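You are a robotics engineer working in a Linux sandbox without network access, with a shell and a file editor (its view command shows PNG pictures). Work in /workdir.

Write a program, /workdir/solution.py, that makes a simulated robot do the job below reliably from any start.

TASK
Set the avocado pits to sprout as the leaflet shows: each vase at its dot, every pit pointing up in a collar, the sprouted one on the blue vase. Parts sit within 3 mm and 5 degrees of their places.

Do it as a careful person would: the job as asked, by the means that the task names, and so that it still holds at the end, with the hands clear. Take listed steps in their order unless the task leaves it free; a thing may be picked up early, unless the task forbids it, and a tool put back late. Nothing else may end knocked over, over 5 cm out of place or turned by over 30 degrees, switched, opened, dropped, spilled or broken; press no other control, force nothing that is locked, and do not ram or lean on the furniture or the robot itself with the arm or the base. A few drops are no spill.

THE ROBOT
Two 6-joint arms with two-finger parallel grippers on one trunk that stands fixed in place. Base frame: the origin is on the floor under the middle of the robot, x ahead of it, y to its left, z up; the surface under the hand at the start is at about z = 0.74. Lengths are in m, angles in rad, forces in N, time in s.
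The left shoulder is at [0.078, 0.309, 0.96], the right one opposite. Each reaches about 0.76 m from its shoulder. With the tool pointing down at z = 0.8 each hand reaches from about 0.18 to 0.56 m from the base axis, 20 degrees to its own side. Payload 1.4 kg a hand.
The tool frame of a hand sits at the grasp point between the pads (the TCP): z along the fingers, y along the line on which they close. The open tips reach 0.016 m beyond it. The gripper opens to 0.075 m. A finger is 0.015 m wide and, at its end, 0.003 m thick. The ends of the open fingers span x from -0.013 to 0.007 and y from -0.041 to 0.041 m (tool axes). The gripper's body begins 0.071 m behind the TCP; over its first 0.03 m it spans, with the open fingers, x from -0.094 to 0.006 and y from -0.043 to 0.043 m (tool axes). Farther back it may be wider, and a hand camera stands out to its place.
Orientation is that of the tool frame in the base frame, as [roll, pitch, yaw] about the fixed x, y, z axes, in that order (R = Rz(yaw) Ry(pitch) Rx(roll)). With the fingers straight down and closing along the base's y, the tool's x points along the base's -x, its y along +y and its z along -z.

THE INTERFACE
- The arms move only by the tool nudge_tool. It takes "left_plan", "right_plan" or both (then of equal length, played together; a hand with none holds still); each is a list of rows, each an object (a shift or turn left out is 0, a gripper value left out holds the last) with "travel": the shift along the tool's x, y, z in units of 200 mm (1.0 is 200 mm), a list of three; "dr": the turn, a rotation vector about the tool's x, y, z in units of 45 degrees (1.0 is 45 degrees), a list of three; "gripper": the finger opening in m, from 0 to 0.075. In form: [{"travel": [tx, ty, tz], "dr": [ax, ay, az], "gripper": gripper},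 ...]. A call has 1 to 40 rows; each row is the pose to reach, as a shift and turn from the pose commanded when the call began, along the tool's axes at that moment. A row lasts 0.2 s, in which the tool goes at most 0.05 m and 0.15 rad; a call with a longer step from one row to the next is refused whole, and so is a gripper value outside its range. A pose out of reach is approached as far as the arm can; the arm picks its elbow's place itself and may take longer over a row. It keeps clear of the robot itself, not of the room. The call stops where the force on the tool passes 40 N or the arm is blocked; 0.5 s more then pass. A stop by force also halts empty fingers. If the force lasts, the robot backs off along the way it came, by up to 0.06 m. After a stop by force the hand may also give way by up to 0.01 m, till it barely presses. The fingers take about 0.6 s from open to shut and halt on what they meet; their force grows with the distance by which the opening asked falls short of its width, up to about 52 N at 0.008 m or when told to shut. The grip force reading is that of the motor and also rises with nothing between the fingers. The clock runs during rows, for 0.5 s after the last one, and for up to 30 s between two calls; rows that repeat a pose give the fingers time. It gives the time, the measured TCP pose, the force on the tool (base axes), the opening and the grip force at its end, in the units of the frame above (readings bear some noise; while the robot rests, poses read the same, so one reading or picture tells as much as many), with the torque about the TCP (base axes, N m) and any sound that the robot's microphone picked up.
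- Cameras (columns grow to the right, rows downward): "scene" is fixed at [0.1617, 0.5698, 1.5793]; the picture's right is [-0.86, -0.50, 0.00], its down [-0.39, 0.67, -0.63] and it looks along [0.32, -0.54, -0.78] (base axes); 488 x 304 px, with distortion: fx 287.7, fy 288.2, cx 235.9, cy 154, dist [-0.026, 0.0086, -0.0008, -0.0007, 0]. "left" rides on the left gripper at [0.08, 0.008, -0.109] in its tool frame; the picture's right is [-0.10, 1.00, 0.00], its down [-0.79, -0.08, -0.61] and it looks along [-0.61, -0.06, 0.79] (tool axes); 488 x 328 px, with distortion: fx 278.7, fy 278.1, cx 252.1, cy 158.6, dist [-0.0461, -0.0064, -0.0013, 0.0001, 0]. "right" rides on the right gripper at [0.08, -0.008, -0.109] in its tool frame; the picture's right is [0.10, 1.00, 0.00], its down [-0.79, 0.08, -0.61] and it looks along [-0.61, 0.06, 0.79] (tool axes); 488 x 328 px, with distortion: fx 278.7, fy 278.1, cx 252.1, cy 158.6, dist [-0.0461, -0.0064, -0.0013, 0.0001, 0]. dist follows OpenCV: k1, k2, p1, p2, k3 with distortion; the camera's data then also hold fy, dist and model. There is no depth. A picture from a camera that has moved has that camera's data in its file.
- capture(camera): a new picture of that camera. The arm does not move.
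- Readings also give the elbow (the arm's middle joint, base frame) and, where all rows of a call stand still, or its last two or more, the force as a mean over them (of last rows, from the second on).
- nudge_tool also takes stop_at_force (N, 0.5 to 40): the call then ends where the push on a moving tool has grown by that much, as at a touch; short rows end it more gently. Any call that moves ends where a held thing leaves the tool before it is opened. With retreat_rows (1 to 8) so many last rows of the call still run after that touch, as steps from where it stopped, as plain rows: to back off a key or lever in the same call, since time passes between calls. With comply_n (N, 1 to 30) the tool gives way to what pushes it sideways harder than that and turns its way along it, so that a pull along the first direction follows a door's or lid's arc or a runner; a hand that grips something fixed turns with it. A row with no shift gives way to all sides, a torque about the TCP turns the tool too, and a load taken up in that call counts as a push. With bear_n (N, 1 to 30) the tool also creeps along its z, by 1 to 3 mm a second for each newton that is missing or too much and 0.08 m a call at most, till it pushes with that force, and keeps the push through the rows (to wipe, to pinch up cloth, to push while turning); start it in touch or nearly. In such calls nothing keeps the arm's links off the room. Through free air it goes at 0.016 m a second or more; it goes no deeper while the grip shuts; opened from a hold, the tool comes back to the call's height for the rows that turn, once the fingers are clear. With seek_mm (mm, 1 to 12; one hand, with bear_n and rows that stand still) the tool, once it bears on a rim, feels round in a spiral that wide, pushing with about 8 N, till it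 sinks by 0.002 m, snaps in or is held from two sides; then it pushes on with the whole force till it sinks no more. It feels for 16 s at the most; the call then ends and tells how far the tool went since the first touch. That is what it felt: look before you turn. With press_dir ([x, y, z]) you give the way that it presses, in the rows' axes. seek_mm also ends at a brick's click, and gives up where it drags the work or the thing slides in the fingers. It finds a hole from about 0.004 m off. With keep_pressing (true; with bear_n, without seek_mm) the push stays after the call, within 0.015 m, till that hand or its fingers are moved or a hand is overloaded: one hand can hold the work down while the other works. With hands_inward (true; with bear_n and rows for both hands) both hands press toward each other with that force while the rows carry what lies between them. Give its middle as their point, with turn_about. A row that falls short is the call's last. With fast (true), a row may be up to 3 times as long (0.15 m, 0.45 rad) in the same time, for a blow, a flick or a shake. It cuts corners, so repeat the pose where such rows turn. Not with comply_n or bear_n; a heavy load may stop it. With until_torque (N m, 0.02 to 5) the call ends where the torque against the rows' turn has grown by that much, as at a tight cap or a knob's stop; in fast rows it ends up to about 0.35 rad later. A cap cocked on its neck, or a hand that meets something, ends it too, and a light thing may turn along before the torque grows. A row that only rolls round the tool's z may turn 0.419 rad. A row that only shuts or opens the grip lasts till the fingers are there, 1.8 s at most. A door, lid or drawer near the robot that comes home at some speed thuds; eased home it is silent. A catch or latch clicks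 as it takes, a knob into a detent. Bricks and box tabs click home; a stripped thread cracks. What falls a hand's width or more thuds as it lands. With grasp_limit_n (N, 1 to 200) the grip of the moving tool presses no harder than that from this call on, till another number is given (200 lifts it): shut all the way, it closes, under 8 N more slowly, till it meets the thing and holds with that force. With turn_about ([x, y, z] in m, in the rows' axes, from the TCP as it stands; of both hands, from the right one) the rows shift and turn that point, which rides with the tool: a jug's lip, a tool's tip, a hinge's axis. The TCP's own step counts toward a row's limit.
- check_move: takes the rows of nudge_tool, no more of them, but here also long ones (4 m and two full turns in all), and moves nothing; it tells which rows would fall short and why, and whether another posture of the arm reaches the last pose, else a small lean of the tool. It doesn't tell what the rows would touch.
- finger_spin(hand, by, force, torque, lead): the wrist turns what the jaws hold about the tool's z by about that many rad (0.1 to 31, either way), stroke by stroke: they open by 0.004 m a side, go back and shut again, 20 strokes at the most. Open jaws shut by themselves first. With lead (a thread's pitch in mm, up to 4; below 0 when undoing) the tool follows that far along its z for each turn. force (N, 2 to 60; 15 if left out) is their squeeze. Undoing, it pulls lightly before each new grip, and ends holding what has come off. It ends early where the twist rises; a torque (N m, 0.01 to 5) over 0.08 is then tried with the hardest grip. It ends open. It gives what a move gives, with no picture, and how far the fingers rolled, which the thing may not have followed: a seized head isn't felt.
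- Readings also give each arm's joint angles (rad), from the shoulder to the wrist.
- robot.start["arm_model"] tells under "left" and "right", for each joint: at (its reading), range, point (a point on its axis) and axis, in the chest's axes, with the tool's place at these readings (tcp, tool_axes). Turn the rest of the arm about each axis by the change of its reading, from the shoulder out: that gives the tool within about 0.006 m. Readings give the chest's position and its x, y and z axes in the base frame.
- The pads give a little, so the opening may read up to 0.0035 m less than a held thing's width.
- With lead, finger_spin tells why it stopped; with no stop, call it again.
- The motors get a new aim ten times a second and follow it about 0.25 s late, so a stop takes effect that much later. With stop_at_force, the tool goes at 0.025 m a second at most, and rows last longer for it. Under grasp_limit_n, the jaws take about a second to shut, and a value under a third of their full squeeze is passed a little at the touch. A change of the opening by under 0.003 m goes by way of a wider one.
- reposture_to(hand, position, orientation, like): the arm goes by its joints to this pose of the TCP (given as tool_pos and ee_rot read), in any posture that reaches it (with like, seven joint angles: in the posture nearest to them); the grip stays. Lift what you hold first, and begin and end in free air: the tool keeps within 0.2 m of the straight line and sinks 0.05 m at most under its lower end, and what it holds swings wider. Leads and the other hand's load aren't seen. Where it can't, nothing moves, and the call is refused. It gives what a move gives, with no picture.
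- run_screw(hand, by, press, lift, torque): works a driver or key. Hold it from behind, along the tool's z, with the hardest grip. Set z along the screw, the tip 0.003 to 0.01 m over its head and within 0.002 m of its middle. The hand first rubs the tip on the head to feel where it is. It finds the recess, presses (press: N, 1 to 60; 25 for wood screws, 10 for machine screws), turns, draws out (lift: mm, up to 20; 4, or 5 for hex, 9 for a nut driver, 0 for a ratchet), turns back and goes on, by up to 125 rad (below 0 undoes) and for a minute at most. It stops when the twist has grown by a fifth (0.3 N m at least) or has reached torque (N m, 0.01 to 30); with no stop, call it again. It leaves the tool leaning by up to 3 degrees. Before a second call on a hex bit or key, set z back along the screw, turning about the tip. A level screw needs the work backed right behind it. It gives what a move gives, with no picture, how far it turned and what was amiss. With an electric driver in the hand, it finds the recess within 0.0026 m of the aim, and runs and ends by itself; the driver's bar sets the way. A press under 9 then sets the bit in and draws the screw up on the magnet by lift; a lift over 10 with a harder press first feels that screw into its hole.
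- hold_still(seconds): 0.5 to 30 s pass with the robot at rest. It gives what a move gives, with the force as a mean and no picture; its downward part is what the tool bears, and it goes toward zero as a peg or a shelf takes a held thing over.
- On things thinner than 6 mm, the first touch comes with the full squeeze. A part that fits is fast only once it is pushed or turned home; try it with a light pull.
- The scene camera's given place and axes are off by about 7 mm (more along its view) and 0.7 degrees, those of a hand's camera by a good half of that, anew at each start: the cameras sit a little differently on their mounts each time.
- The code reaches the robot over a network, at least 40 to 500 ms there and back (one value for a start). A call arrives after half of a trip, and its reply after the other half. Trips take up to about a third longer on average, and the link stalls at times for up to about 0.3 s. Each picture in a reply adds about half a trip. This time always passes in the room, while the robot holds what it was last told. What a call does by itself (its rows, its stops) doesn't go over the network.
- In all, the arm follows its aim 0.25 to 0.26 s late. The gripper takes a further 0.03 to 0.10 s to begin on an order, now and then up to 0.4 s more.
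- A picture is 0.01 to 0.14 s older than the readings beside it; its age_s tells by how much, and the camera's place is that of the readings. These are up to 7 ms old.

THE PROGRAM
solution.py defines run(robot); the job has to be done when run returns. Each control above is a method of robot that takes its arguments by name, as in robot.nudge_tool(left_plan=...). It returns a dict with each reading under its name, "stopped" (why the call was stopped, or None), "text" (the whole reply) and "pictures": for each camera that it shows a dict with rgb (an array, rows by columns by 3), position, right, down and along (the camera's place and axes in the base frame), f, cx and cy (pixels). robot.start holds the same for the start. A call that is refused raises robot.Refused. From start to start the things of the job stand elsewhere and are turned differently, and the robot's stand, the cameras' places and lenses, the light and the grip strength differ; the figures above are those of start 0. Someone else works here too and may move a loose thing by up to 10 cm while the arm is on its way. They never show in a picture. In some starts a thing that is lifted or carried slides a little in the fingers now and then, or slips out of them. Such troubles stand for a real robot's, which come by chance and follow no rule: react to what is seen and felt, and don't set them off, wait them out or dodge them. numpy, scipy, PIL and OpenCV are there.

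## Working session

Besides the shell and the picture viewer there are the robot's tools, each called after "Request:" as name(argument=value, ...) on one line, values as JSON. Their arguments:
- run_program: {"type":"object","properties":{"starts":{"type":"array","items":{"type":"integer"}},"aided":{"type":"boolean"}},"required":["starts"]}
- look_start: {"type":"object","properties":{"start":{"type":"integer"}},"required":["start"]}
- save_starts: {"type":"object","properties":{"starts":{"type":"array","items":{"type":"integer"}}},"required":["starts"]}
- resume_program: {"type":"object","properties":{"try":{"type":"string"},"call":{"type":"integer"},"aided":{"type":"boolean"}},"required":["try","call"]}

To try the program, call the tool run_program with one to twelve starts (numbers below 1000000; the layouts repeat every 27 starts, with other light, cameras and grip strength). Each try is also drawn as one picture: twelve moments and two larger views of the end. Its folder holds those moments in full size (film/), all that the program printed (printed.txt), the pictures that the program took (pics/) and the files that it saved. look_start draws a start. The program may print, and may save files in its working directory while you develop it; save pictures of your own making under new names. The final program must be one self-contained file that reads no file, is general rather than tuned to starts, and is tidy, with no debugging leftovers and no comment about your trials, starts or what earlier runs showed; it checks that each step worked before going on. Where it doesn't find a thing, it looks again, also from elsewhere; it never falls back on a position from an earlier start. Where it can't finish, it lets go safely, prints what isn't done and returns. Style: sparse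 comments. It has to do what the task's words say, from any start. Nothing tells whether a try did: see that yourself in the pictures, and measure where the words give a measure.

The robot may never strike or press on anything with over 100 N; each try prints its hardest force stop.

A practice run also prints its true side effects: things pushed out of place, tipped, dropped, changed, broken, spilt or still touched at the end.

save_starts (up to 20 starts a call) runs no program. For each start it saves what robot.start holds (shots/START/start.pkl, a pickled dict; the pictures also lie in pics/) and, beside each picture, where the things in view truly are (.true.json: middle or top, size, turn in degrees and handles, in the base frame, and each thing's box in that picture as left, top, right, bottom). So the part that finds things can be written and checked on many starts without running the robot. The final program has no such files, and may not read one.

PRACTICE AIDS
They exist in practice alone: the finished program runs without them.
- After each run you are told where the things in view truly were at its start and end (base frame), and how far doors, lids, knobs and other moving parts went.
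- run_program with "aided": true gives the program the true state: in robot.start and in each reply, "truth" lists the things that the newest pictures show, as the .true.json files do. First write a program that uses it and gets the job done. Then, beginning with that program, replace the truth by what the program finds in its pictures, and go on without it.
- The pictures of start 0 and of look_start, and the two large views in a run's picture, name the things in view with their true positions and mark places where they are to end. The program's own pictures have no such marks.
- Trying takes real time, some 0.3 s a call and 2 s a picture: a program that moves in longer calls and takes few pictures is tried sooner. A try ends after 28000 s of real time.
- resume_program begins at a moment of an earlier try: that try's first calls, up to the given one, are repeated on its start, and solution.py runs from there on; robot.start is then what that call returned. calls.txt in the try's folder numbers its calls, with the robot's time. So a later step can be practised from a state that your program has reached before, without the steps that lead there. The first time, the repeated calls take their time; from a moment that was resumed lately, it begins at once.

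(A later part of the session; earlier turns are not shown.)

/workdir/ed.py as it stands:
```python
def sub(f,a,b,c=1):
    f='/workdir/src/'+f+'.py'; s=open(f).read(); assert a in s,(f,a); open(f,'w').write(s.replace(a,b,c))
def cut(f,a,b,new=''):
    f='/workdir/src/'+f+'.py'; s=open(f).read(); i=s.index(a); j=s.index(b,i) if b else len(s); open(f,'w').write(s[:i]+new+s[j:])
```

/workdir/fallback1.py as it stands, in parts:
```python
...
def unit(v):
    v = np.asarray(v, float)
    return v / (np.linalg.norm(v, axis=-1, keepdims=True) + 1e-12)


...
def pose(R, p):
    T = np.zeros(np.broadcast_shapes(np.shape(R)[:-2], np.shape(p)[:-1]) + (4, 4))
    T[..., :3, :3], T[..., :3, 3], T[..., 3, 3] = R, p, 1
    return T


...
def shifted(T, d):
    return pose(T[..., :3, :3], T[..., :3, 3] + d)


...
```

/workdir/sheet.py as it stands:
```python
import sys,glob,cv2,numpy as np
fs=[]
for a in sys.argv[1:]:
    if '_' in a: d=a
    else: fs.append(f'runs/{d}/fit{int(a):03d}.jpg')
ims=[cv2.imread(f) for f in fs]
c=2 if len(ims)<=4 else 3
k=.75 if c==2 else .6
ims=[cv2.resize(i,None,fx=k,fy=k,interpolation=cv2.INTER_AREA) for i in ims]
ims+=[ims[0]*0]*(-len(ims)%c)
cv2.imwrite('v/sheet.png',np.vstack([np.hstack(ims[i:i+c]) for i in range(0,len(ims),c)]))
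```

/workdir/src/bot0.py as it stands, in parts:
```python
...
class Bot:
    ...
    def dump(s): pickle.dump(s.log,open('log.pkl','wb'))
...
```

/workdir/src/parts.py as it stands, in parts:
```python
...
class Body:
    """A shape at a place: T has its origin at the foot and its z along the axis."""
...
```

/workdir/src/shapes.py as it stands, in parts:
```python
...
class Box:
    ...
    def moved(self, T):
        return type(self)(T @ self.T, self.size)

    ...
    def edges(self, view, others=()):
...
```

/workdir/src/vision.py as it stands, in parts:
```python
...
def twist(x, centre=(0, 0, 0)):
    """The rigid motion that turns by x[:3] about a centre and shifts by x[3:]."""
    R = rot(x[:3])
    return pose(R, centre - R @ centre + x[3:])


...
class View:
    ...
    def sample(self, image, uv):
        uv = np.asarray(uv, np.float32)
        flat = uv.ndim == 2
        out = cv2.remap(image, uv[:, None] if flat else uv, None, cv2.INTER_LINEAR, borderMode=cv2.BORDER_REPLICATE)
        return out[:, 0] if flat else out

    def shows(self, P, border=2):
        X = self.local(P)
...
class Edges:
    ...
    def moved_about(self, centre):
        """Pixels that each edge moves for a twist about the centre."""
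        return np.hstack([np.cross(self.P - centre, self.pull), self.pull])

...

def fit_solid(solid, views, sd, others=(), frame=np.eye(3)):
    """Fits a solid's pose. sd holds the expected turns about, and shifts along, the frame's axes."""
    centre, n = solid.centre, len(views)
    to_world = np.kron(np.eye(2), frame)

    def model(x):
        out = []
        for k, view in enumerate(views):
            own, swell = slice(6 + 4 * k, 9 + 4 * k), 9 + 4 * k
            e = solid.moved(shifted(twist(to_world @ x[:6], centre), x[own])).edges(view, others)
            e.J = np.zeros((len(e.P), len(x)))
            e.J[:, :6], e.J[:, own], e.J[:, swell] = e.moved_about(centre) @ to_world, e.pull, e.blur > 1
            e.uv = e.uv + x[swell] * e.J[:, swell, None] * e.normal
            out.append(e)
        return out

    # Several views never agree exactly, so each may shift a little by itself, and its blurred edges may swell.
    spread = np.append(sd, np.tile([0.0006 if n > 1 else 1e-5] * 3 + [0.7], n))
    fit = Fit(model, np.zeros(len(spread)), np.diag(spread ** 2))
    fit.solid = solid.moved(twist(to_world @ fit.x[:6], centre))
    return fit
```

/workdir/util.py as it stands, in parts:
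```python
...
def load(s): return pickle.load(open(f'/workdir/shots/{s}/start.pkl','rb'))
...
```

View /workdir/runs/036_start132/film.png

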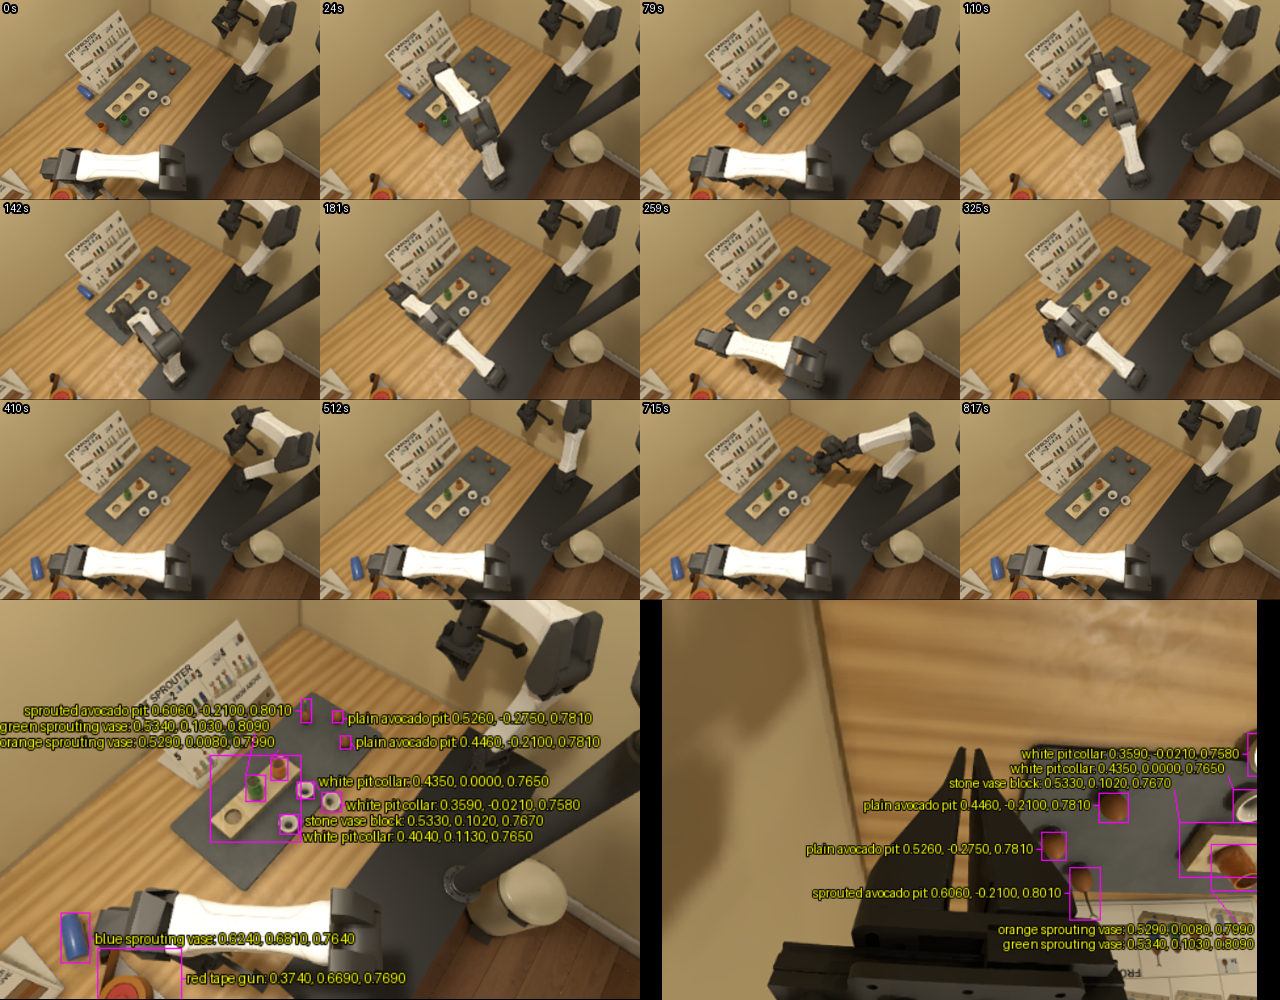

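```bash
cd /workdir; export OMP_NUM_THREADS=1; cat > t30.py <<'E'
import sys,pickle,numpy as np
sys.path.insert(0,'/workdir/src')
from job import *
np.set_printoptions(precision=3,suppress=True,linewidth=200)
d=sys.argv[1]
tr=pickle.load(open(f'runs/{d}/trace.pkl','rb'))
L,shots,cal=pickle.load(open(f'runs/{d}/log.pkl','rb'))
st=[i for i,t in enumerate(tr) if t[4]]
print(st)
for s in st:
  for i in range(s-2,s+9):
    h,qa,q,n,stop,o=tr[i]; T=fk(h,q); print(i,h,n,stop,q,T[:3,3],T[:3,2],'aim',fk(h,qa)[:3,3])
  print()
for s in shots:
    b=[t for t in s['truth'] or [] if t['name'].startswith('blue')]
    if b: print(s['n'],s['hand'],b[0]['centre'],b[0].get('yaw'),b[0].get('tilt'), end=' | ')
E
python t30.py 036_start132; grep -E "^ *[0-9]+" runs/036_start132/calls.txt | sed -n '150,152p' | cut -c1-200
```

```text
[90, 112]
88 left 3 False [ 0.099  1.099  1.13   1.203 -0.288  0.586] [0.437 0.408 0.771] [-0.301  0.256 -0.919] aim [0.436 0.407 0.771]
89 left 7 False [ 0.096  1.021  1.1    1.306 -0.286  0.585] [0.438 0.407 0.814] [-0.296  0.255 -0.921] aim [0.437 0.407 0.816]
90 left 40 True [ 0.091  0.967  1.072  1.367 -0.279  0.583] [0.44  0.404 0.843] [-0.276  0.252 -0.928] aim [0.532 0.196 0.942]
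91 left 3 False [ 0.092  0.965  1.08   1.361 -0.279  0.581] [0.439 0.404 0.842] [-0.276  0.251 -0.928] aim [0.44  0.404 0.843]
92 left 31 False [-0.37   0.562  1.255  1.407  0.245  0.018] [0.372 0.137 0.951] [-0.162 -0.197 -0.967] aim [0.371 0.135 0.952]
93 left 12 False [0.408 0.086 1.834 0.886 0.473 0.521] [0.389 0.381 0.964] [ 0.45  -0.302 -0.84 ] aim [0.39  0.382 0.966]
94 left 14 False [-0.003  0.124  1.594  1.19  -0.093 -0.401] [0.38  0.297 1.001] [ 0.23   0.092 -0.969] aim [0.38  0.297 1.002]
95 left 15 False [-0.51  -0.121  2.29   0.267 -0.029 -0.003] [0.365 0.135 0.922] [ 0.58  -0.291 -0.761] aim [0.364 0.134 0.924]
96 left 13 False [-0.763  0.23   1.464  1.086 -0.258  0.499] [0.375 0.086 1.018] [ 0.424 -0.052 -0.904] aim [0.375 0.087 1.018]
97 left 21 False [ 0.617  0.009  1.651  1.465 -0.016  0.365] [0.241 0.451 1.021] [ 0.005  0.023 -1.   ] aim [0.241 0.451 1.023]
98 right 15 False [ 0.436  0.541  1.173  1.504 -0.224 -0.213] [ 0.362 -0.129  0.976] [-0.161  0.17  -0.972] aim [ 0.36  -0.127  0.979]

110 left 3 False [ 0.043  1.091  1.123  1.06  -0.399  0.497] [0.475 0.402 0.771] [-0.138  0.383 -0.913] aim [0.475 0.401 0.771]
111 left 7 False [ 0.044  1.021  1.084  1.164 -0.398  0.497] [0.476 0.402 0.812] [-0.134  0.382 -0.914] aim [0.476 0.4   0.816]
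112 left 40 True [ 0.023  0.923  1.127  1.115 -0.375  0.459] [0.489 0.389 0.839] [-0.03   0.366 -0.93 ] aim [0.532 0.196 0.907]
113 left 3 False [ 0.024  0.923  1.125  1.117 -0.373  0.457] [0.489 0.389 0.839] [-0.03   0.364 -0.931] aim [0.489 0.389 0.839]
114 left 6 False [ 0.023  0.888  0.902  1.375 -0.373  0.457] [0.49  0.389 0.911] [-0.03   0.364 -0.931] aim [0.489 0.388 0.912]
115 left 14 False [-0.401  0.258  1.521  1.305  0.172  0.336] [0.342 0.165 0.981] [-0.015 -0.18  -0.984] aim [0.341 0.163 0.981]
116 left 13 False [0.412 0.08  1.838 0.885 0.477 0.524] [0.388 0.381 0.965] [ 0.454 -0.302 -0.838] aim [0.388 0.382 0.965]
117 left 14 False [ 0.017  0.154  1.557  1.207 -0.068 -0.401] [0.386 0.3   1.002] [ 0.221  0.072 -0.973] aim [0.385 0.3   1.002]
118 left 15 False [-0.506 -0.124  2.285  0.278 -0.022 -0.003] [0.364 0.135 0.924] [ 0.576 -0.294 -0.763] aim [0.364 0.134 0.924]
119 left 13 False [-0.754  0.224  1.465  1.088 -0.247  0.501] [0.375 0.088 1.019] [ 0.419 -0.058 -0.906] aim [0.374 0.086 1.018]
120 left 21 False [ 0.618  0.019  1.632  1.48  -0.014  0.37 ] [0.241 0.451 1.024] [ 0.     0.018 -1.   ] aim [0.241 0.451 1.023]

3 right [0.765, 0.235, 0.764] -91.0 90 | 4 right [0.765, 0.235, 0.764] -91.0 90 | 6 left [0.765, 0.235, 0.764] -91.0 90 | 7 left [0.765, 0.235, 0.764] -91.0 90 | 9 left [0.765, 0.235, 0.764] -91.0 90 | 10 left [0.765, 0.235, 0.764] -91.0 90 | 11 left [0.765, 0.235, 0.764] -91.0 90 | 12 left [0.765, 0.235, 0.764] -91.0 90 | 13 left [0.765, 0.235, 0.764] -91.0 90 | 15 right [0.765, 0.235, 0.764] -91.0 90 | 16 right [0.765, 0.235, 0.764] -91.0 90 | 17 right [0.765, 0.235, 0.764] -91.0 90 | 18 right [0.765, 0.235, 0.764] -91.0 90 | 19 right [0.765, 0.235, 0.764] -91.0 90 | 21 left [0.765, 0.235, 0.764] -91.0 90 | 22 left [0.765, 0.235, 0.764] -91.0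 90 | 25 left [0.765, 0.235, 0.764] -91.0 90 | 27 left [0.765, 0.235, 0.764] -91.0 90 | 29 left [0.765, 0.235, 0.764] -91.0 90 | 30 left [0.765, 0.235, 0.764] -91.0 90 | 42 left [0.765, 0.235, 0.764] -91.0 90 | 43 left [0.765, 0.235, 0.764] -91.0 90 | 44 left [0.765, 0.235, 0.764] -91.0 90 | 49 left [0.765, 0.235, 0.764] -91.0 90 | 50 left [0.765, 0.235, 0.764] -91.0 90 | 52 left [0.765, 0.235, 0.764] -91.0 90 | 53 left [0.765, 0.235, 0.764] -91.0 90 | 62 left [0.765, 0.235, 0.764] -91.0 90 | 63 left [0.765, 0.235, 0.764] -91.0 90 | 64 left [0.765, 0.235, 0.764] -91.0 90 | 73 left [0.76, 0.236, 0.805] -91.0 92 | 75 left [0.421, 0.411, 0.789] -119.0 88 | 82 left [0.425, 0.414, 0.764] -120.0 90 | 83 left [0.425, 0.414, 0.764] -120.0 90 | 84 left [0.425, 0.414, 0.764] -120.0 90 | 90 left [0.427, 0.415, 0.806] -119.0 90 | 93 left [0.465, 0.409, 0.764] -118.0 90 | 94 left [0.465, 0.409, 0.764] -118.0 90 | 95 left [0.465, 0.409, 0.764] -118.0 90 | 96 left [0.465, 0.409, 0.764] -118.0 90 | 97 left [0.465, 0.409, 0.764] -118.0 90 | 99 right [0.465, 0.409, 0.764] -118.0 90 | 100 right [0.465, 0.409, 0.764] -118.0 90 | 101 right [0.465, 0.409, 0.764] -118.0 90 | 102 right [0.465, 0.409, 0.764] -118.0 90 | 103 right [0.465, 0.409, 0.764] -118.0 90 | 105 left [0.465, 0.409, 0.764] -118.0 90 | 106 left [0.465, 0.409, 0.764] -118.0 90 | 107 left [0.465, 0.409, 0.764] -118.0 90 | 108 left [0.465, 0.409, 0.764] -118.0 90 | 112 left [0.466, 0.41, 0.804] -118.0 90 | 116 left [0.624, 0.681, 0.764] -114.0 90 | 117 left [0.624, 0.681, 0.764] -114.0 90 | 118 left [0.624, 0.681, 0.764] -114.0 90 | 119 left [0.624, 0.681, 0.764] -114.0 90 | 120 left [0.624, 0.681, 0.764] -114.0 90 | 122 right [0.624, 0.681, 0.764] -114.0 90 | 123 right [0.624, 0.681, 0.764] -114.0 90 | 124 right [0.624, 0.681,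 0.764] -114.0 90 | 125 right [0.624, 0.681, 0.764] -114.0 90 | 126 right [0.624, 0.681, 0.764] -114.0 90 | 128 left [0.624, 0.681, 0.764] -114.0 90 | 129 left [0.624, 0.681, 0.764] -114.0 90 | 130 left [0.624, 0.681, 0.764] -114.0 90 | 132 right [0.624, 0.681, 0.764] -114.0 90 | 133 right [0.624, 0.681, 0.764] -114.0 90 | 135 left [0.624, 0.681, 0.764] -114.0 90 | 137 right [0.624, 0.681, 0.764] -114.0 90 | 138 right [0.624, 0.681, 0.764] -114.0 90 | 139 right [0.624, 0.681, 0.764] -114.0 90 | 141 left [0.624, 0.681, 0.764] -114.0 90 | 142 left [0.624, 0.681, 0.764] -114.0 90 | 143 left [0.624, 0.681, 0.764] -114.0 90 | 144 left [0.624, 0.681, 0.764] -114.0 90 | 145 left [0.624, 0.681, 0.764] -114.0 90 | 146 left [0.624, 0.681, 0.764] -114.0 90 | 147 left [0.624, 0.681, 0.764] -114.0 90 | 148 left [0.624, 0.681, 0.764] -114.0 90 | 150 right [0.624, 0.681, 0.764] -114.0 90 | 151 right [0.624, 0.681, 0.764] -114.0 90 | 152 right [0.624, 0.681, 0.764] -114.0 90 | 153 right [0.624, 0.681, 0.764] -114.0 90 | 154 right [0.624, 0.681, 0.764] -114.0 90 | 156 left [0.624, 0.681, 0.764] -114.0 90 | 157 left [0.624, 0.681, 0.764] -114.0 90 | 158 left [0.624, 0.681, 0.764] -114.0 90 | 159 left [0.624, 0.681, 0.764] -114.0 90 | 160 left [0.624, 0.681, 0.764] -114.0 90 | 161 left [0.624, 0.681, 0.764] -114.0 90 | 162 left [0.624, 0.681, 0.764] -114.0 90 | 164 right [0.624, 0.681, 0.764] -114.0 90 | 165 right [0.624, 0.681, 0.764] -114.0 90 | 166 right [0.624, 0.681, 0.764] -114.0 90 | 167 right [0.624, 0.681, 0.764] -114.0 90 | 168 right [0.624, 0.681, 0.764] -114.0 90 | 170 left [0.624, 0.681, 0.764] -114.0 90 | 171 left [0.624, 0.681, 0.764] -114.0 90 | 172 left [0.624, 0.681, 0.764] -114.0 90 | 174 right [0.624, 0.681, 0.764] -114.0 90 | 175 right [0.624, 0.681, 0.764] -114.0 90 |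 177 left [0.624, 0.681, 0.764] -114.0 90 | 179 right [0.624, 0.681, 0.764] -114.0 90 | 180 right [0.624, 0.681, 0.764] -114.0 90 | 181 right [0.624, 0.681, 0.764] -114.0 90 | 182 right [0.624, 0.681, 0.764] -114.0 90 | 184 left [0.624, 0.681, 0.764] -114.0 90 | 185 left [0.624, 0.681, 0.764] -114.0 90 | 186 left [0.624, 0.681, 0.764] -114.0 90 | 187 left [0.624, 0.681, 0.764] -114.0 90 | 188 left [0.624, 0.681, 0.764] -114.0 90 | 189 left [0.624, 0.681, 0.764] -114.0 90 | 190 left [0.624, 0.681, 0.764] -114.0 90 | 191 left [0.624, 0.681, 0.764] -114.0 90 | 192 left [0.624, 0.681, 0.764] -114.0 90 | 194 right [0.624, 0.681, 0.764] -114.0 90 | 195 right [0.624, 0.681, 0.764] -114.0 90 | 196 right [0.624, 0.681, 0.764] -114.0 90 | 197 right [0.624, 0.681, 0.764] -114.0 90 | 198 right [0.624, 0.681, 0.764] -114.0 90 | 200 left [0.624, 0.681, 0.764] -114.0 90 | 201 left [0.624, 0.681, 0.764] -114.0 90 | 202 left [0.624, 0.681, 0.764] -114.0 90 | 203 left [0.624, 0.681, 0.764] -114.0 90 | 204 left [0.624, 0.681, 0.764] -114.0 90 | 205 left [0.624, 0.681, 0.764] -114.0 90 | 206 left [0.624, 0.681, 0.764] -114.0 90 | 207 left [0.624, 0.681, 0.764] -114.0 90 | 208 left [0.624, 0.681, 0.764] -114.0 90 | 210 right [0.624, 0.681, 0.764] -114.0 90 | 211 right [0.624, 0.681, 0.764] -114.0 90 | 212 right [0.624, 0.681, 0.764] -114.0 90 | 213 right [0.624, 0.681, 0.764] -114.0 90 | 214 right [0.624, 0.681, 0.764] -114.0 90 | 216 left [0.624, 0.681, 0.764] -114.0 90 | 217 left [0.624, 0.681, 0.764] -114.0 90 | 218 left [0.624, 0.681, 0.764] -114.0 90 | 219 left [0.624, 0.681, 0.764] -114.0 90 | 150 304.3 s nudge_tool
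151 307.9 s nudge_tool
152 308.1 s capture
```

```bash
cd /workdir; ls runs/036_start132/film; python - <<'E'
import cv2,glob
fs=sorted(glob.glob('runs/036_start132/film/*'))
a=cv2.imread(fs[-3]); print(a.shape)
b=cv2.imread('start0/pics/000_left.png'); c=cv2.imread('start0/pics/000_scene.png')
cv2.imwrite('v/a.png',cv2.resize(c,None,fx=2.4,fy=2.4,interpolation=cv2.INTER_CUBIC))
E
```

```text
00_0s.png
01_24s.png
02_79s.png
03_110s.png
04_142s.png
05_181s.png
06_259s.png
07_325s.png
08_410s.png
09_512s.png
10_715s.png
11_817s.png
(400, 640, 3)
```

View /workdir/v/a.png

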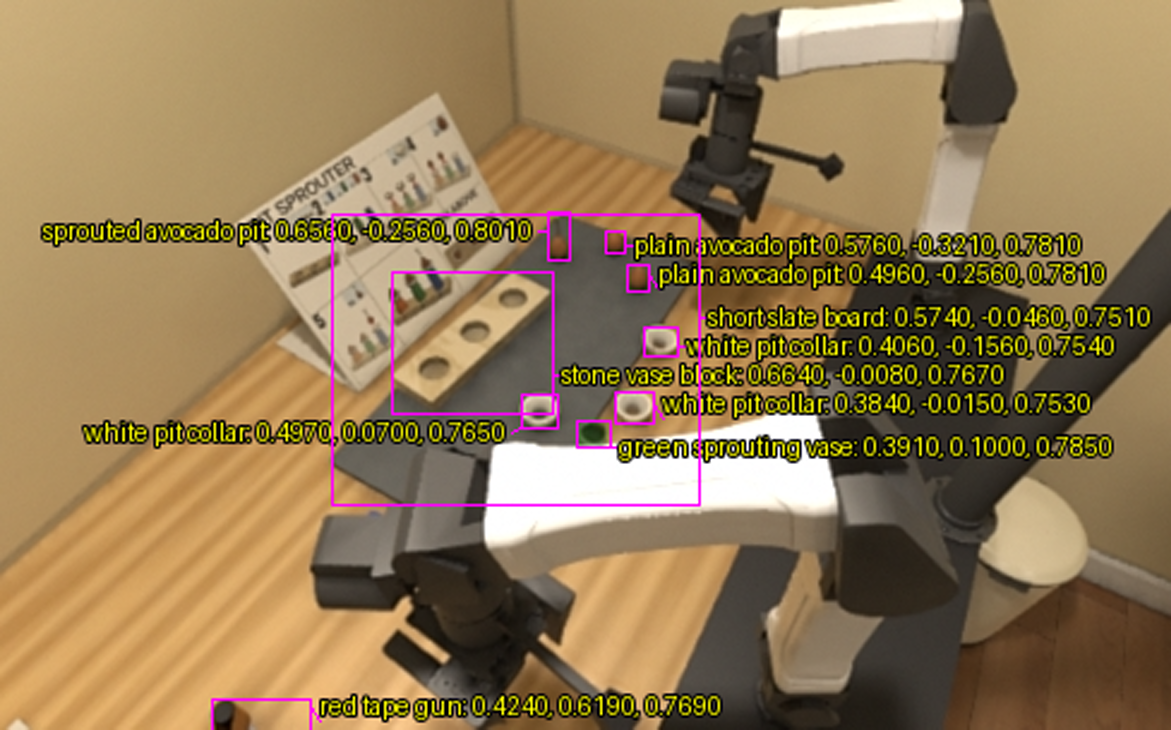

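```bash
cd /workdir; export OMP_NUM_THREADS=1; cat > t31.py <<'E'
import sys,pickle,numpy as np
sys.path.insert(0,'/workdir/src')
from job import *
np.set_printoptions(precision=1,suppress=True,linewidth=200)
d=sys.argv[1]; a,b=map(int,sys.argv[2:4])
L,shots,cal=pickle.load(open(f'runs/{d}/log.pkl','rb'))
prev=None
for i,l in enumerate(L):
    if not a<=i<=b or l['tag']=='under': continue
    if l['tag'].startswith('track') and l['tag'][6:] not in('pit','sprout'): continue
    B=Body(SHAPES['pit'],l['T'])
    if prev is not None and np.allclose(prev,l['T']): continue
    prev=l['T']
    tr=[t for t in l['truth'] or [] if 'avocado' in t['name']]
    if not tr: continue
    t=min(tr,key=lambda t:np.linalg.norm(np.array(t['centre'][:2])-B.centre[:2]))
    print(i,l['tag'][:5],l['hand'][0],'est',np.degrees(B.axis[:2]),'%.0f'%np.degrees(B.tilt),'true',t.get('tilt'),t['centre'],'w%.1f'%(l['width']*1e3))
E
python t31.py 036_start108 84 215
```

```text
84 track r est [-0.  -0.1] 0 true 1 [0.576, -0.321, 0.781] w49.5
85 in ha r est [ 0.  -0.6] 1 true 2 [0.575, -0.322, 0.823] w34.2
86 in ha r est [0.7 0.5] 1 true 2 [0.652, -0.106, 0.888] w34.2
88 in ha r est [-0.2  0.1] 0 true 1 [0.653, -0.102, 0.878] w34.2
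90 in ha r est [0.1 0.2] 0 true 2 [0.654, -0.102, 0.86] w34.2
92 track r est [1.4 2.3] 3 true 4 [0.655, -0.101, 0.858] w43.5
95 track r est [1.9 3.2] 4 true 4 [0.655, -0.101, 0.858] w4.7
97 track r est [1.9 3.2] 4 true 4 [0.655, -0.101, 0.858] w49.5
98 track r est [1.9 3.3] 4 true 4 [0.655, -0.101, 0.858] w49.5
99 in ha r est [2.1 3.4] 4 true 4 [0.654, -0.1, 0.902] w33.8
100 in ha r est [ 0.8 -0.5] 1 true 1 [0.575, -0.324, 0.807] w33.8
101 track r est [3.6 2.3] 4 true 4 [0.576, -0.321, 0.781] w43.9
104 track r est [0.  0.4] 0 true 1 [0.496, -0.257, 0.781] w49.5
105 track r est [-0.1 -0.3] 0 true 1 [0.496, -0.257, 0.781] w49.5
115 track r est [3.6 2.2] 4 true 4 [0.576, -0.321, 0.781] w4.0
118 track r est [-0.1 -0.1] 0 true 1 [0.656, -0.256, 0.801] w4.0
121 confi r est [52.5 17.7] 105 true 104 [0.522, -0.227, 0.768] w4.0
122 track r est [3.6 2.3] 4 true 4 [0.576, -0.321, 0.781] w50.5
123 track r est [3.6 2.2] 4 true 4 [0.576, -0.321, 0.781] w50.5
124 in ha r est [3.9 1. ] 4 true 4 [0.575, -0.319, 0.821] w31.7
125 in ha r est [0.4 0.4] 1 true 1 [0.652, -0.105, 0.89] w31.7
127 in ha r est [ 0.1 -0.3] 0 true 1 [0.65, -0.104, 0.876] w31.7
129 in ha r est [0.1 0.2] 0 true 0 [0.651, -0.103, 0.863] w31.7
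131 track r est [9.6 4.9] 11 true 12 [0.655, -0.102, 0.858] w43.6
134 track r est [9.6 4.9] 11 true 12 [0.655, -0.102, 0.858] w50.0
135 track r est [9.5 5. ] 11 true 12 [0.655, -0.102, 0.858] w50.0
136 in ha r est [9.6 5.1] 11 true 13 [0.656, -0.101, 0.902] w33.3
137 in ha r est [ 0.3 -0.1] 0 true 2 [0.573, -0.323, 0.808] w33.3
138 track r est [6.7 5.3] 9 true 9 [0.576, -0.321, 0.781] w44.2
141 track r est [6.7 5.4] 9 true 9 [0.576, -0.321, 0.781] w49.5
142 track r est [6.8 5.3] 9 true 9 [0.576, -0.321, 0.781] w49.5
143 in ha r est [6.8 3.9] 8 true 8 [0.576, -0.32, 0.823] w34.1
144 in ha r est [0.2 0.5] 1 true 1 [0.65, -0.105, 0.888] w34.1
146 in ha r est [ 0.3 -0.1] 0 true 1 [0.651, -0.103, 0.876] w33.7
148 in ha r est [-0.3  0.4] 0 true 0 [0.651, -0.104, 0.864] w33.7
150 track r est [13.1  0. ] 13 true 14 [0.655, -0.102, 0.858] w44.0
153 track r est [13.1  0.1] 13 true 14 [0.655, -0.102, 0.858] w50.0
154 track r est [13.2  0.2] 13 true 14 [0.655, -0.102, 0.858] w50.0
155 in ha r est [13.5  0.6] 14 true 14 [0.654, -0.102, 0.898] w32.5
156 in ha r est [0.5 0.1] 1 true 1 [0.65, -0.106, 0.89] w32.5
158 in ha r est [0.  0.3] 0 true 1 [0.65, -0.106, 0.874] w32.5
160 in ha r est [0.1 0.6] 1 true 1 [0.651, -0.104, 0.862] w32.5
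162 track r est [9.4 1.2] 10 true 11 [0.654, -0.102, 0.858] w43.2
165 track r est [9.4 1.3] 10 true 11 [0.654, -0.102, 0.858] w49.6
166 track r est [9.4 1.4] 10 true 11 [0.654, -0.102, 0.858] w49.6
167 in ha r est [9.8 1.7] 10 true 11 [0.655, -0.101, 0.901] w33.6
168 in ha r est [0.6 0.4] 1 true 2 [0.651, -0.105, 0.891] w33.6
170 in ha r est [-1.3  0.5] 1 true 1 [0.652, -0.104, 0.88] w33.6
172 in ha r est [-0.2 -0.2] 0 true 3 [0.653, -0.103, 0.867] w33.6
174 track r est [4.9 5.5] 7 true 8 [0.654, -0.101, 0.858] w43.6
177 track r est [4.9 5.5] 7 true 8 [0.654, -0.101, 0.858] w49.4
178 track r est [4.9 5.5] 7 true 8 [0.654, -0.101, 0.858] w49.4
179 in ha r est [4.9 5.5] 7 true 10 [0.654, -0.1, 0.903] w33.5
180 in ha r est [0.4 0.2] 0 true 3 [0.652, -0.104, 0.889] w33.5
182 in ha r est [0.4 0.1] 0 true 3 [0.653, -0.101, 0.876] w33.5
184 in ha r est [0.  0.2] 0 true 3 [0.652, -0.101, 0.86] w33.5
186 track r est [ 1.3 -3.2] 3 true 4 [0.654, -0.102, 0.858] w43.6
189 track r est [51.9 18.5] 106 true 104 [0.522, -0.227, 0.768] w49.7
190 track r est [51.4 20.1] 105 true 104 [0.522, -0.227, 0.768] w49.7
191 in ha r est [51.6 19.5] 106 true 104 [0.522, -0.227, 0.81] w33.5
192 in ha r est [-26.9  47.4] 108 true 107 [0.374, -0.098, 0.783] w32.7
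193 track r est [-31.1  45.3] 106 true 104 [0.373, -0.099, 0.756] w43.6
196 track r est [-32.   44.7] 106 true 104 [0.373, -0.099, 0.756] w50.3
197 track r est [-31.5  45.1] 106 true 104 [0.373, -0.099, 0.756] w50.3
198 in ha r est [-31.2  45.4] 106 true 104 [0.372, -0.1, 0.801] w32.9
199 in ha r est [0.6 1.3] 1 true 1 [0.667, -0.011, 0.907] w32.9
201 in ha r est [-0.2 -0.2] 0 true 3 [0.665, -0.011, 0.898] w32.9
203 in ha r est [-0.6  1.3] 1 true 2 [0.665, -0.01, 0.884] w32.9
205 track r est [-10.4   8.4] 14 true 14 [0.661, -0.007, 0.878] w44.0
208 track l est [-10.5   8.3] 14 true 14 [0.661, -0.007, 0.878] w50.2
209 track l est [-10.5   8.3] 14 true 14 [0.661, -0.007, 0.878] w50.2
210 in ha l est [-10.2   7.9] 13 true 13 [0.661, -0.006, 0.918] w34.0
211 in ha l est [-0.2 -0.1] 0 true 0 [0.668, -0.008, 0.907] w34.0
213 in ha l est [ 0.3 -0.3] 0 true 1 [0.663, -0.008, 0.896] w34.0
215 in ha l est [-0.1  0.1] 0 true 0 [0.663, -0.008, 0.882] w34.0
```

```bash
cd /workdir; awk '/^\[122\]|t 770/{f=1} f{print} /^\[150\]/{exit}' runs/036_start108/full.txt | sed -E "s/ +/ /g" | cut -c1-170 | grep -v "lower" | head -70; python sheet.py 036_start108 128 130 147 149 90 91
```

```text
 ('orange', 2) pit right cost 1.1 h 0.021 lean 41 direct t 770
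 track pit 78 0.86 0.86 0.83 4.2 [ 0.85 0.37 -0.65]
[122] track pit 99 0.84 0.84 0.74 4.2 [-0.5 -0.41 -0.21]
[123] at [-0.14 -0.09 -0.4 ] [ 0.4 -0.7 0. ]
 shut 0.0318 [1.44 0.76 0.16]
 in hand [(86, 0.94, [-0.8, 0.1, 1.0, 2.2, 1.0, 0.6]), (86, 0.94, [-0.8, 0.1, 1.2, 2.4, 1.0, 0.4])] 0.0317
[124] in hand [(85, 0.92, [-0.9, 0.1, 1.1, 2.0, 1.0, 0.9]), (86, 0.92, [-0.9, 0.9, 1.1, 2.1, 1.0, 0.9])] 0.0317
[125] under 178 0.53 [-1.18 -0.05 -1.14] False
 in hand [(86, 0.97, [-1.0, 0.1, 1.2, 2.0, 1.0, 0.9]), (86, 0.97, [-1.0, 0.7, 1.2, 2.1, 1.0, 0.9])] 0.0317
[127] under 150 0.54 [-0.53 0.37 -0.67] False
 in hand [(53, 0.95, [-0.9, 0.1, 1.0, 1.9, 1.0, 1.0]), (55, 0.97, [-0.8, 1.3, 1.2, 2.4, 1.0, 0.6])] 0.0317
[129] under 145 0.48 [-0.37 -0.22 -1.33] False
[130] alight [0.86 0.62 0.83] [0.5 1.1 0.6]
 alight [ 0.29 -0.21 2.58] [-3.6 -0.8 0. ]
 alight [ 0.34 -0.33 -0.07] [-0.7 -1. -0.1]
 down [ 0.34 -0.33 -0.07] [('plain', [0.651, -0.103, 0.863], 0), ('white', [0.655, -0.101, 0.837], 0)]
 track pit 152 0.83 0.83 0.77 10.8 [ 2.36 1.63 -2.49]
[131] check False [ 9.57 4.93 56.28] [-1.36 -0.29 -2.1 ] [('plain', [0.655, -0.102, 0.858], 12), ('white', [0.653, -0.103, 0.837], 0)]

 ('orange', 2) pit right cost 7.1 h 0.021 lean 44 stopover t 837
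 track pit 56 0.73 0.73 0.85 10.8 [-0.08 -0.06 -0.01]
[134] track pit 69 0.9 0.9 0.66 10.8 [ 0.31 0.03 -0.46]
[135] at [-0.6 0.17 -0.28] [-2. -0.1 -0.7]
 shut 0.0333 [-0.53 0.17 -1.27]
 in hand [(83, 0.9, [-0.1, -0.0, 0.2, -0.9, 1.0, -0.8]), (83, 0.91, [-0.1, 0.9, 0.2, -0.9, 1.0, -0.8])] 0.0333
[136] in hand [(83, 0.96, [-0.1, -0.0, 0.2, -0.8, 1.0, -0.8]), (83, 0.96, [-0.1, 1.1, 0.2, -0.8, 1.0, -1.0])] 0.0333
 track pit 188 0.82 0.82 0.84 8.6 [ 0.78 0.38 -0.62]
[138]
 ('orange', 2) pit right cost 1.1 h 0.021 lean 38 direct t 887
 track pit 78 0.91 0.91 0.83 8.6 [-0.15 0.22 0.52]
[141] track pit 95 0.89 0.89 0.71 8.6 [-1.47 -0.23 -0.66]
[142] at [-1.41 0.48 -1.39] [ 1.1 -1.1 -1.1]
 shut 0.0341 [ 1.2 0.8 -0.02]
 in hand [(82, 0.95, [-1.0, -0.0, 1.0, -0.1, 1.0, 0.0]), (81, 0.95, [-1.1, -0.0, 1.0, -0.1, 1.0, 0.1])] 0.0341
[143] in hand [(80, 0.9, [-1.0, -0.0, 0.9, -0.3, 1.0, 0.3]), (78, 0.91, [-1.0, 0.9, 0.8, -0.5, 1.0, 0.5])] 0.0341
[144] under 170 0.52 [-0.73 1. -1.07] False
 in hand [(79, 0.95, [-1.2, -0.0, 1.1, -0.3, 1.0, 0.4]), (78, 0.96, [-1.2, 0.6, 1.0, -0.5, 1.0, 0.6])] 0.0337
[146] under 160 0.47 [-1.57 0.1 -2.12] False
 in hand [(49, 0.94, [-0.8, 0.0, 0.8, -0.0, 0.9, 0.1]), (49, 0.96, [-0.9, 1.3, 0.8, -0.3, 0.9, 0.5])] 0.0337
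[148] under 142 0.51 [-1.86 0.6 -2.01] False
[149] alight [ 1.49 -0.36 1.65] [-1.9 -0.4 -1.2]
 alight [0.21 0.55 1.45] [-1.2 -1.3 1.2]
 alight [1.21 0.23 0.56] [-2.2 -1.7 0. ]
 alight [0.16 0.43 1.07] [0.3 0.1 1.4]
 alight [1.29 0.36 1.67] [-1.9 -0.7 -0.5]
 down [1.29 0.36 1.67] [('plain', [0.651, -0.104, 0.864], 0), ('white', [0.653, -0.102, 0.837], 0)]
 track pit 153 0.81 0.81 0.76 13.3 [ 3.38 1.63 -2.69]
[150] check False [13.14 0.03 55.77] [-1.72 1.62 -2.1 ] [('plain', [0.655, -0.102, 0.858], 14), ('white', [0.653, -0.102, 0.837], 0)]
```

View /workdir/v/sheet.png

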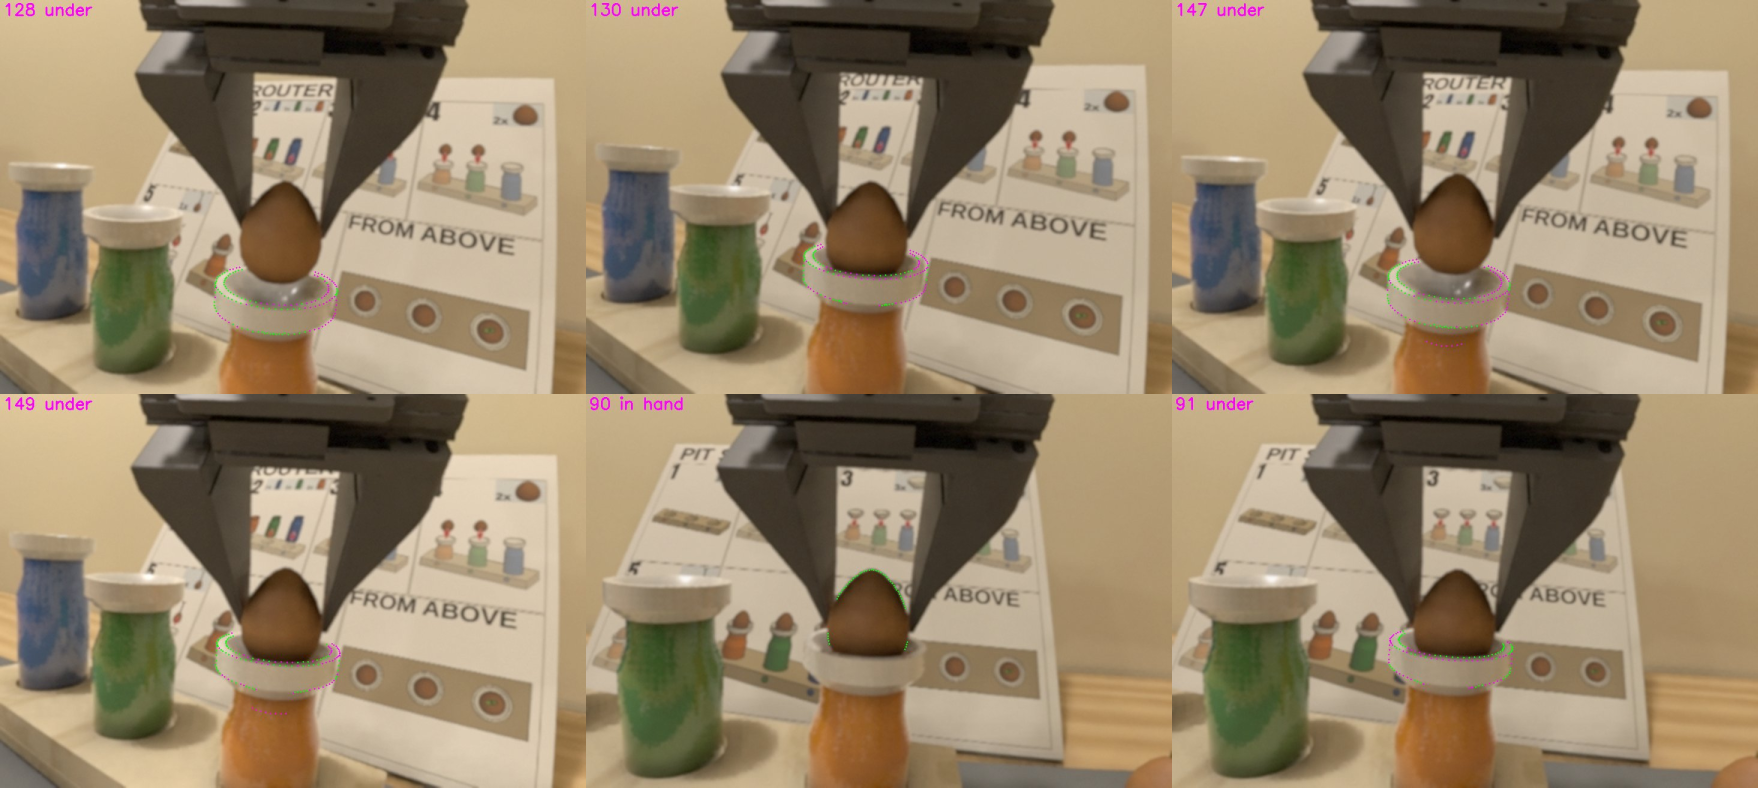

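```bash
cd /workdir; export OMP_NUM_THREADS=1; cat > t32.py <<'E'
import sys,pickle,glob,numpy as np
sys.path.insert(0,'/workdir/src')
from job import *
np.set_printoptions(precision=1,suppress=True,linewidth=200)
out=[]
for d in sorted(glob.glob('runs/03[256]_*')):
    L,shots,cal=pickle.load(open(f'{d}/log.pkl','rb'))
    for i,l in enumerate(L[:-1]):
        if l['tag']=='under' and L[i-1]['tag']=='in hand' and L[i+1]['tag'] in('track pit','track sprout') and l['truth']:
            pit=Body(SHAPES['pit'],L[i-1]['T']); col=Body(SHAPES['collar'],l['T'])
            sp=L[i+1]['tag']=='track sprout'
            def near(w,c):
                t=[t for t in l['truth'] if w in t['name']]
                return min(t,key=lambda t:np.linalg.norm(np.array(t['centre'])-c)) if t else None
            tp,tc=near('avocado',pit.centre+.02*sp*UP),near('collar',col.centre)
            if not tp or not tc: continue
            after=[t for t in L[i+1]['truth'] if 'avocado' in t['name']]; after=min(after,key=lambda t:np.linalg.norm(np.array(t['centre'])-pit.centre-.02*sp*UP))
            ah=unit((pit.centre-l['C'][:3,3])*[1,1,0]); F=np.array([ah,np.cross(UP,ah),UP])
            ep=F@(pit.centre+.0205*sp*pit.axis-tp['centre'])*1e3; ec=F@(col.centre-tc['centre'])*1e3
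            res=Body(SHAPES['pit'],L[i+1]['T'])
            out.append(dict(d=d[5:],i=i,sp=sp,ep=ep,ec=ec,w=l['width'],tilt=after['tilt'],ax=F@res.axis*57.3,el=np.degrees(np.arcsin(unit(l['C'][:3,3]-col.centre)[2])),hand=l['hand'],recs=L[i-5:i+1],tp=tp,tc=tc))
pickle.dump(out,open('v/pits.pkl','wb'))
for o in out:
    if o['tilt']>=4 or np.abs((o['ep']-o['ec'])[:2]).max()>2: print(o['d'],o['i'],o['hand'][0],'S'*o['sp'],'pit',o['ep'],'col',o['ec'],'diff',o['ep']-o['ec'],'w%.1f el%.0f'%(o['w']*1e3,o['el']),'tilt',o['tilt'],o['ax'][:2])
D=np.array([o['ep']-o['ec'] for o in out]); print(len(out),D.mean(0),D.std(0)); A=np.array([o['ax'] for o in out]); print(A.mean(0),A.std(0)); print([np.polyfit(D[:,k],A[:,k],1) for k in (0,1)],[np.corrcoef(D[:,k],A[:,k])[0,1] for k in(0,1)])
print(np.bincount([o['tilt'] for o in out]))
E
python t32.py
```

```text
032_start16 149 r  pit [-0.5 11.8 -1.7] col [-0.7 11.9 -1.1] diff [ 0.2 -0.1 -0.7] w34.2 el72 tilt 8 [-4.3 -0.2]
035_start0 83 r  pit [ 1.2  2.2 -4.5] col [-0.3  1.7 -4. ] diff [ 1.5  0.5 -0.5] w33.9 el23 tilt 8 [6. 4.]
035_start0 95 r  pit [ 0.6  3.  -5.9] col [ 0.2  2.8 -5.1] diff [ 0.3  0.2 -0.7] w34.5 el18 tilt 4 [ 2.6 -2.4]
035_start0 151 r  pit [ 1.7  3.  -8. ] col [ 3.9  2.8 -6.3] diff [-2.2  0.2 -1.7] w33.9 el-13 tilt 9 [-7.4 -0.7]
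035_start19 103 r S pit [ 3.6  6.4 -1.6] col [ 3.3  6.  -1.1] diff [ 0.3  0.3 -0.5] w34.6 el21 tilt 7 [4.  3.8]
035_start21 128 l  pit [ 8.   3.7 -3.3] col [ 8.3  3.8 -2.7] diff [-0.3 -0.  -0.6] w34.1 el20 tilt 4 [ 4.  -1.3]
036_start108 91 r  pit [-0.5  2.9 -1.7] col [-1.2  2.8 -1.8] diff [0.6 0.1 0.1] w34.2 el20 tilt 4 [1.4 2.3]
036_start108 130 r  pit [ 1.1  2.1 -2.1] col [-2.9  1.  -0.2] diff [ 4.   1.1 -1.8] w31.7 el21 tilt 12 [10.7  1.1]
036_start108 149 r  pit [ 1.1  3.2 -2.9] col [-1.8  2.5 -0.9] diff [ 2.9  0.7 -1.9] w33.7 el20 tilt 14 [12.3 -4.7]
036_start108 161 r  pit [ 2.8  2.6 -2.9] col [ 0.7  2.8 -2.2] diff [ 2.1 -0.2 -0.8] w32.5 el-9 tilt 11 [ 9.4 -0.8]
036_start108 173 r  pit [ 1.5  4.4 -3.2] col [ 1.2 -0.7 -0.1] diff [ 0.3  5.1 -3.1] w33.6 el-12 tilt 8 [4.3 6. ]
036_start108 185 r  pit [-0.3  3.5 -1.2] col [-1.2  3.7 -0.9] diff [ 0.9 -0.2 -0.3] w33.5 el15 tilt 4 [ 2.1 -2.7]
036_start108 204 r  pit [ 1.8  2.2 -3.4] col [ 3.7 -1.7 -1.1] diff [-1.9  3.9 -2.3] w32.9 el-10 tilt 14 [-4.7 12.6]
036_start108 237 l S pit [-4.1  2.2 -2.2] col [-1.   2.  -1.9] diff [-3.2  0.2 -0.3] w33.1 el13 tilt 3 [ 1.  -3.4]
036_start108 249 l S pit [-3.2  3.6 -0.6] col [-1.6  3.8 -0.2] diff [-1.5 -0.2 -0.4] w33.2 el17 tilt 5 [-3.1 -2.6]
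036_start108 281 l  pit [-3.1  2.6 -2.6] col [ 0.9  3.  -0.4] diff [-4.  -0.4 -2.2] w33.5 el-3 tilt 17 [-14.8   0.6]
036_start115 137 r S pit [2.9 5.8 1.5] col [5.1 6.5 1.7] diff [-2.2 -0.7 -0.2] w34.4 el16 tilt 1 [ 0.2 -0.7]
036_start118 109 r S pit [-3.2 -1.1 -0.8] col [-4.7 -1.6 -0.4] diff [ 1.5  0.5 -0.4] w34.2 el15 tilt 8 [ 2.7 -6.3]
036_start126 95 r S pit [ 2.4 -9.5 -1.4] col [ 3.6 -9.  -1.5] diff [-1.2 -0.5  0.1] w34.3 el22 tilt 7 [ 5.3 -3.3]
87 [-0.   0.2 -0.4] [1.1 0.8 0.6]
[ 1.  -0.1 57.2] [3.1 2.1 0.3]
[array([1.8, 1. ]), array([ 1.6, -0.4])] [np.float64(0.6223211138242822), np.float64(0.5747309514705184)]
[ 2 45 16  7  4  1  0  2  4  1  0  1  1  0  2  0  0  1]
```

```bash
cd /workdir; export OMP_NUM_THREADS=1; cat ed.py; cat > e7.py <<'E'
from ed import *
sub('vision','''def fit_solid(solid, views, sd, others=(), frame=np.eye(3)):
    """Fits a solid's pose. sd holds the expected turns about, and shifts along, the frame's axes."""''','''def fit_solid(solid, views, sd, others=(), frame=np.eye(3), along=()):
    """Fits a solid's pose, with any that move `along` with it. sd holds the expected turns and shifts, by the frame's axes."""''')
cut('vision','''            e = solid.moved(shifted(twist(to_world @ x[:6], centre), x[own])).edges(view, others)''','''        return out

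    # Several''','''            group = [member.moved(shifted(twist(to_world @ x[:6], centre), x[own])) for member in (solid, *along)]
            for member in group:
                e = member.edges(view, [*others, *(other for other in group if other is not member)])
                e.J = np.zeros((len(e.P), len(x)))
                e.J[:, :6], e.J[:, own], e.J[:, swell] = e.moved_about(centre) @ to_world, e.pull, e.blur > 1
                e.uv = e.uv + x[swell] * e.J[:, swell, None] * e.normal
                out.append(e)
''')
E
python e7.py; tail -32 src/vision.py
```

```text
def sub(f,a,b,c=1):
    f='/workdir/src/'+f+'.py'; s=open(f).read(); assert a in s,(f,a); open(f,'w').write(s.replace(a,b,c))
def cut(f,a,b,new=''):
    f='/workdir/src/'+f+'.py'; s=open(f).read(); i=s.index(a); j=s.index(b,i) if b else len(s); open(f,'w').write(s[:i]+new+s[j:])
    return np.vstack(P), np.vstack(tangent)


def circle(n):
    """Radial and tangent directions round the z axis."""
    a = (np.arange(n) + 0.5) * 2 * np.pi / n
    return np.c_[np.cos(a), np.sin(a), 0 * a], np.c_[-np.sin(a), np.cos(a), 0 * a]


def fit_solid(solid, views, sd, others=(), frame=np.eye(3), along=()):
    """Fits a solid's pose, with any that move `along` with it. sd holds the expected turns and shifts, by the frame's axes."""
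    centre, n = solid.centre, len(views)
    to_world = np.kron(np.eye(2), frame)

    def model(x):
        out = []
        for k, view in enumerate(views):
            own, swell = slice(6 + 4 * k, 9 + 4 * k), 9 + 4 * k
            group = [member.moved(shifted(twist(to_world @ x[:6], centre), x[own])) for member in (solid, *along)]
            for member in group:
                e = member.edges(view, [*others, *(other for other in group if other is not member)])
                e.J = np.zeros((len(e.P), len(x)))
                e.J[:, :6], e.J[:, own], e.J[:, swell] = e.moved_about(centre) @ to_world, e.pull, e.blur > 1
                e.uv = e.uv + x[swell] * e.J[:, swell, None] * e.normal
                out.append(e)
        return out

    # Several views never agree exactly, so each may shift a little by itself, and its blurred edges may swell.
    spread = np.append(sd, np.tile([0.0006 if n > 1 else 1e-5] * 3 + [0.7], n))
    fit = Fit(model, np.zeros(len(spread)), np.diag(spread ** 2))
    fit.solid = solid.moved(twist(to_world @ fit.x[:6], centre))
    return fit
```

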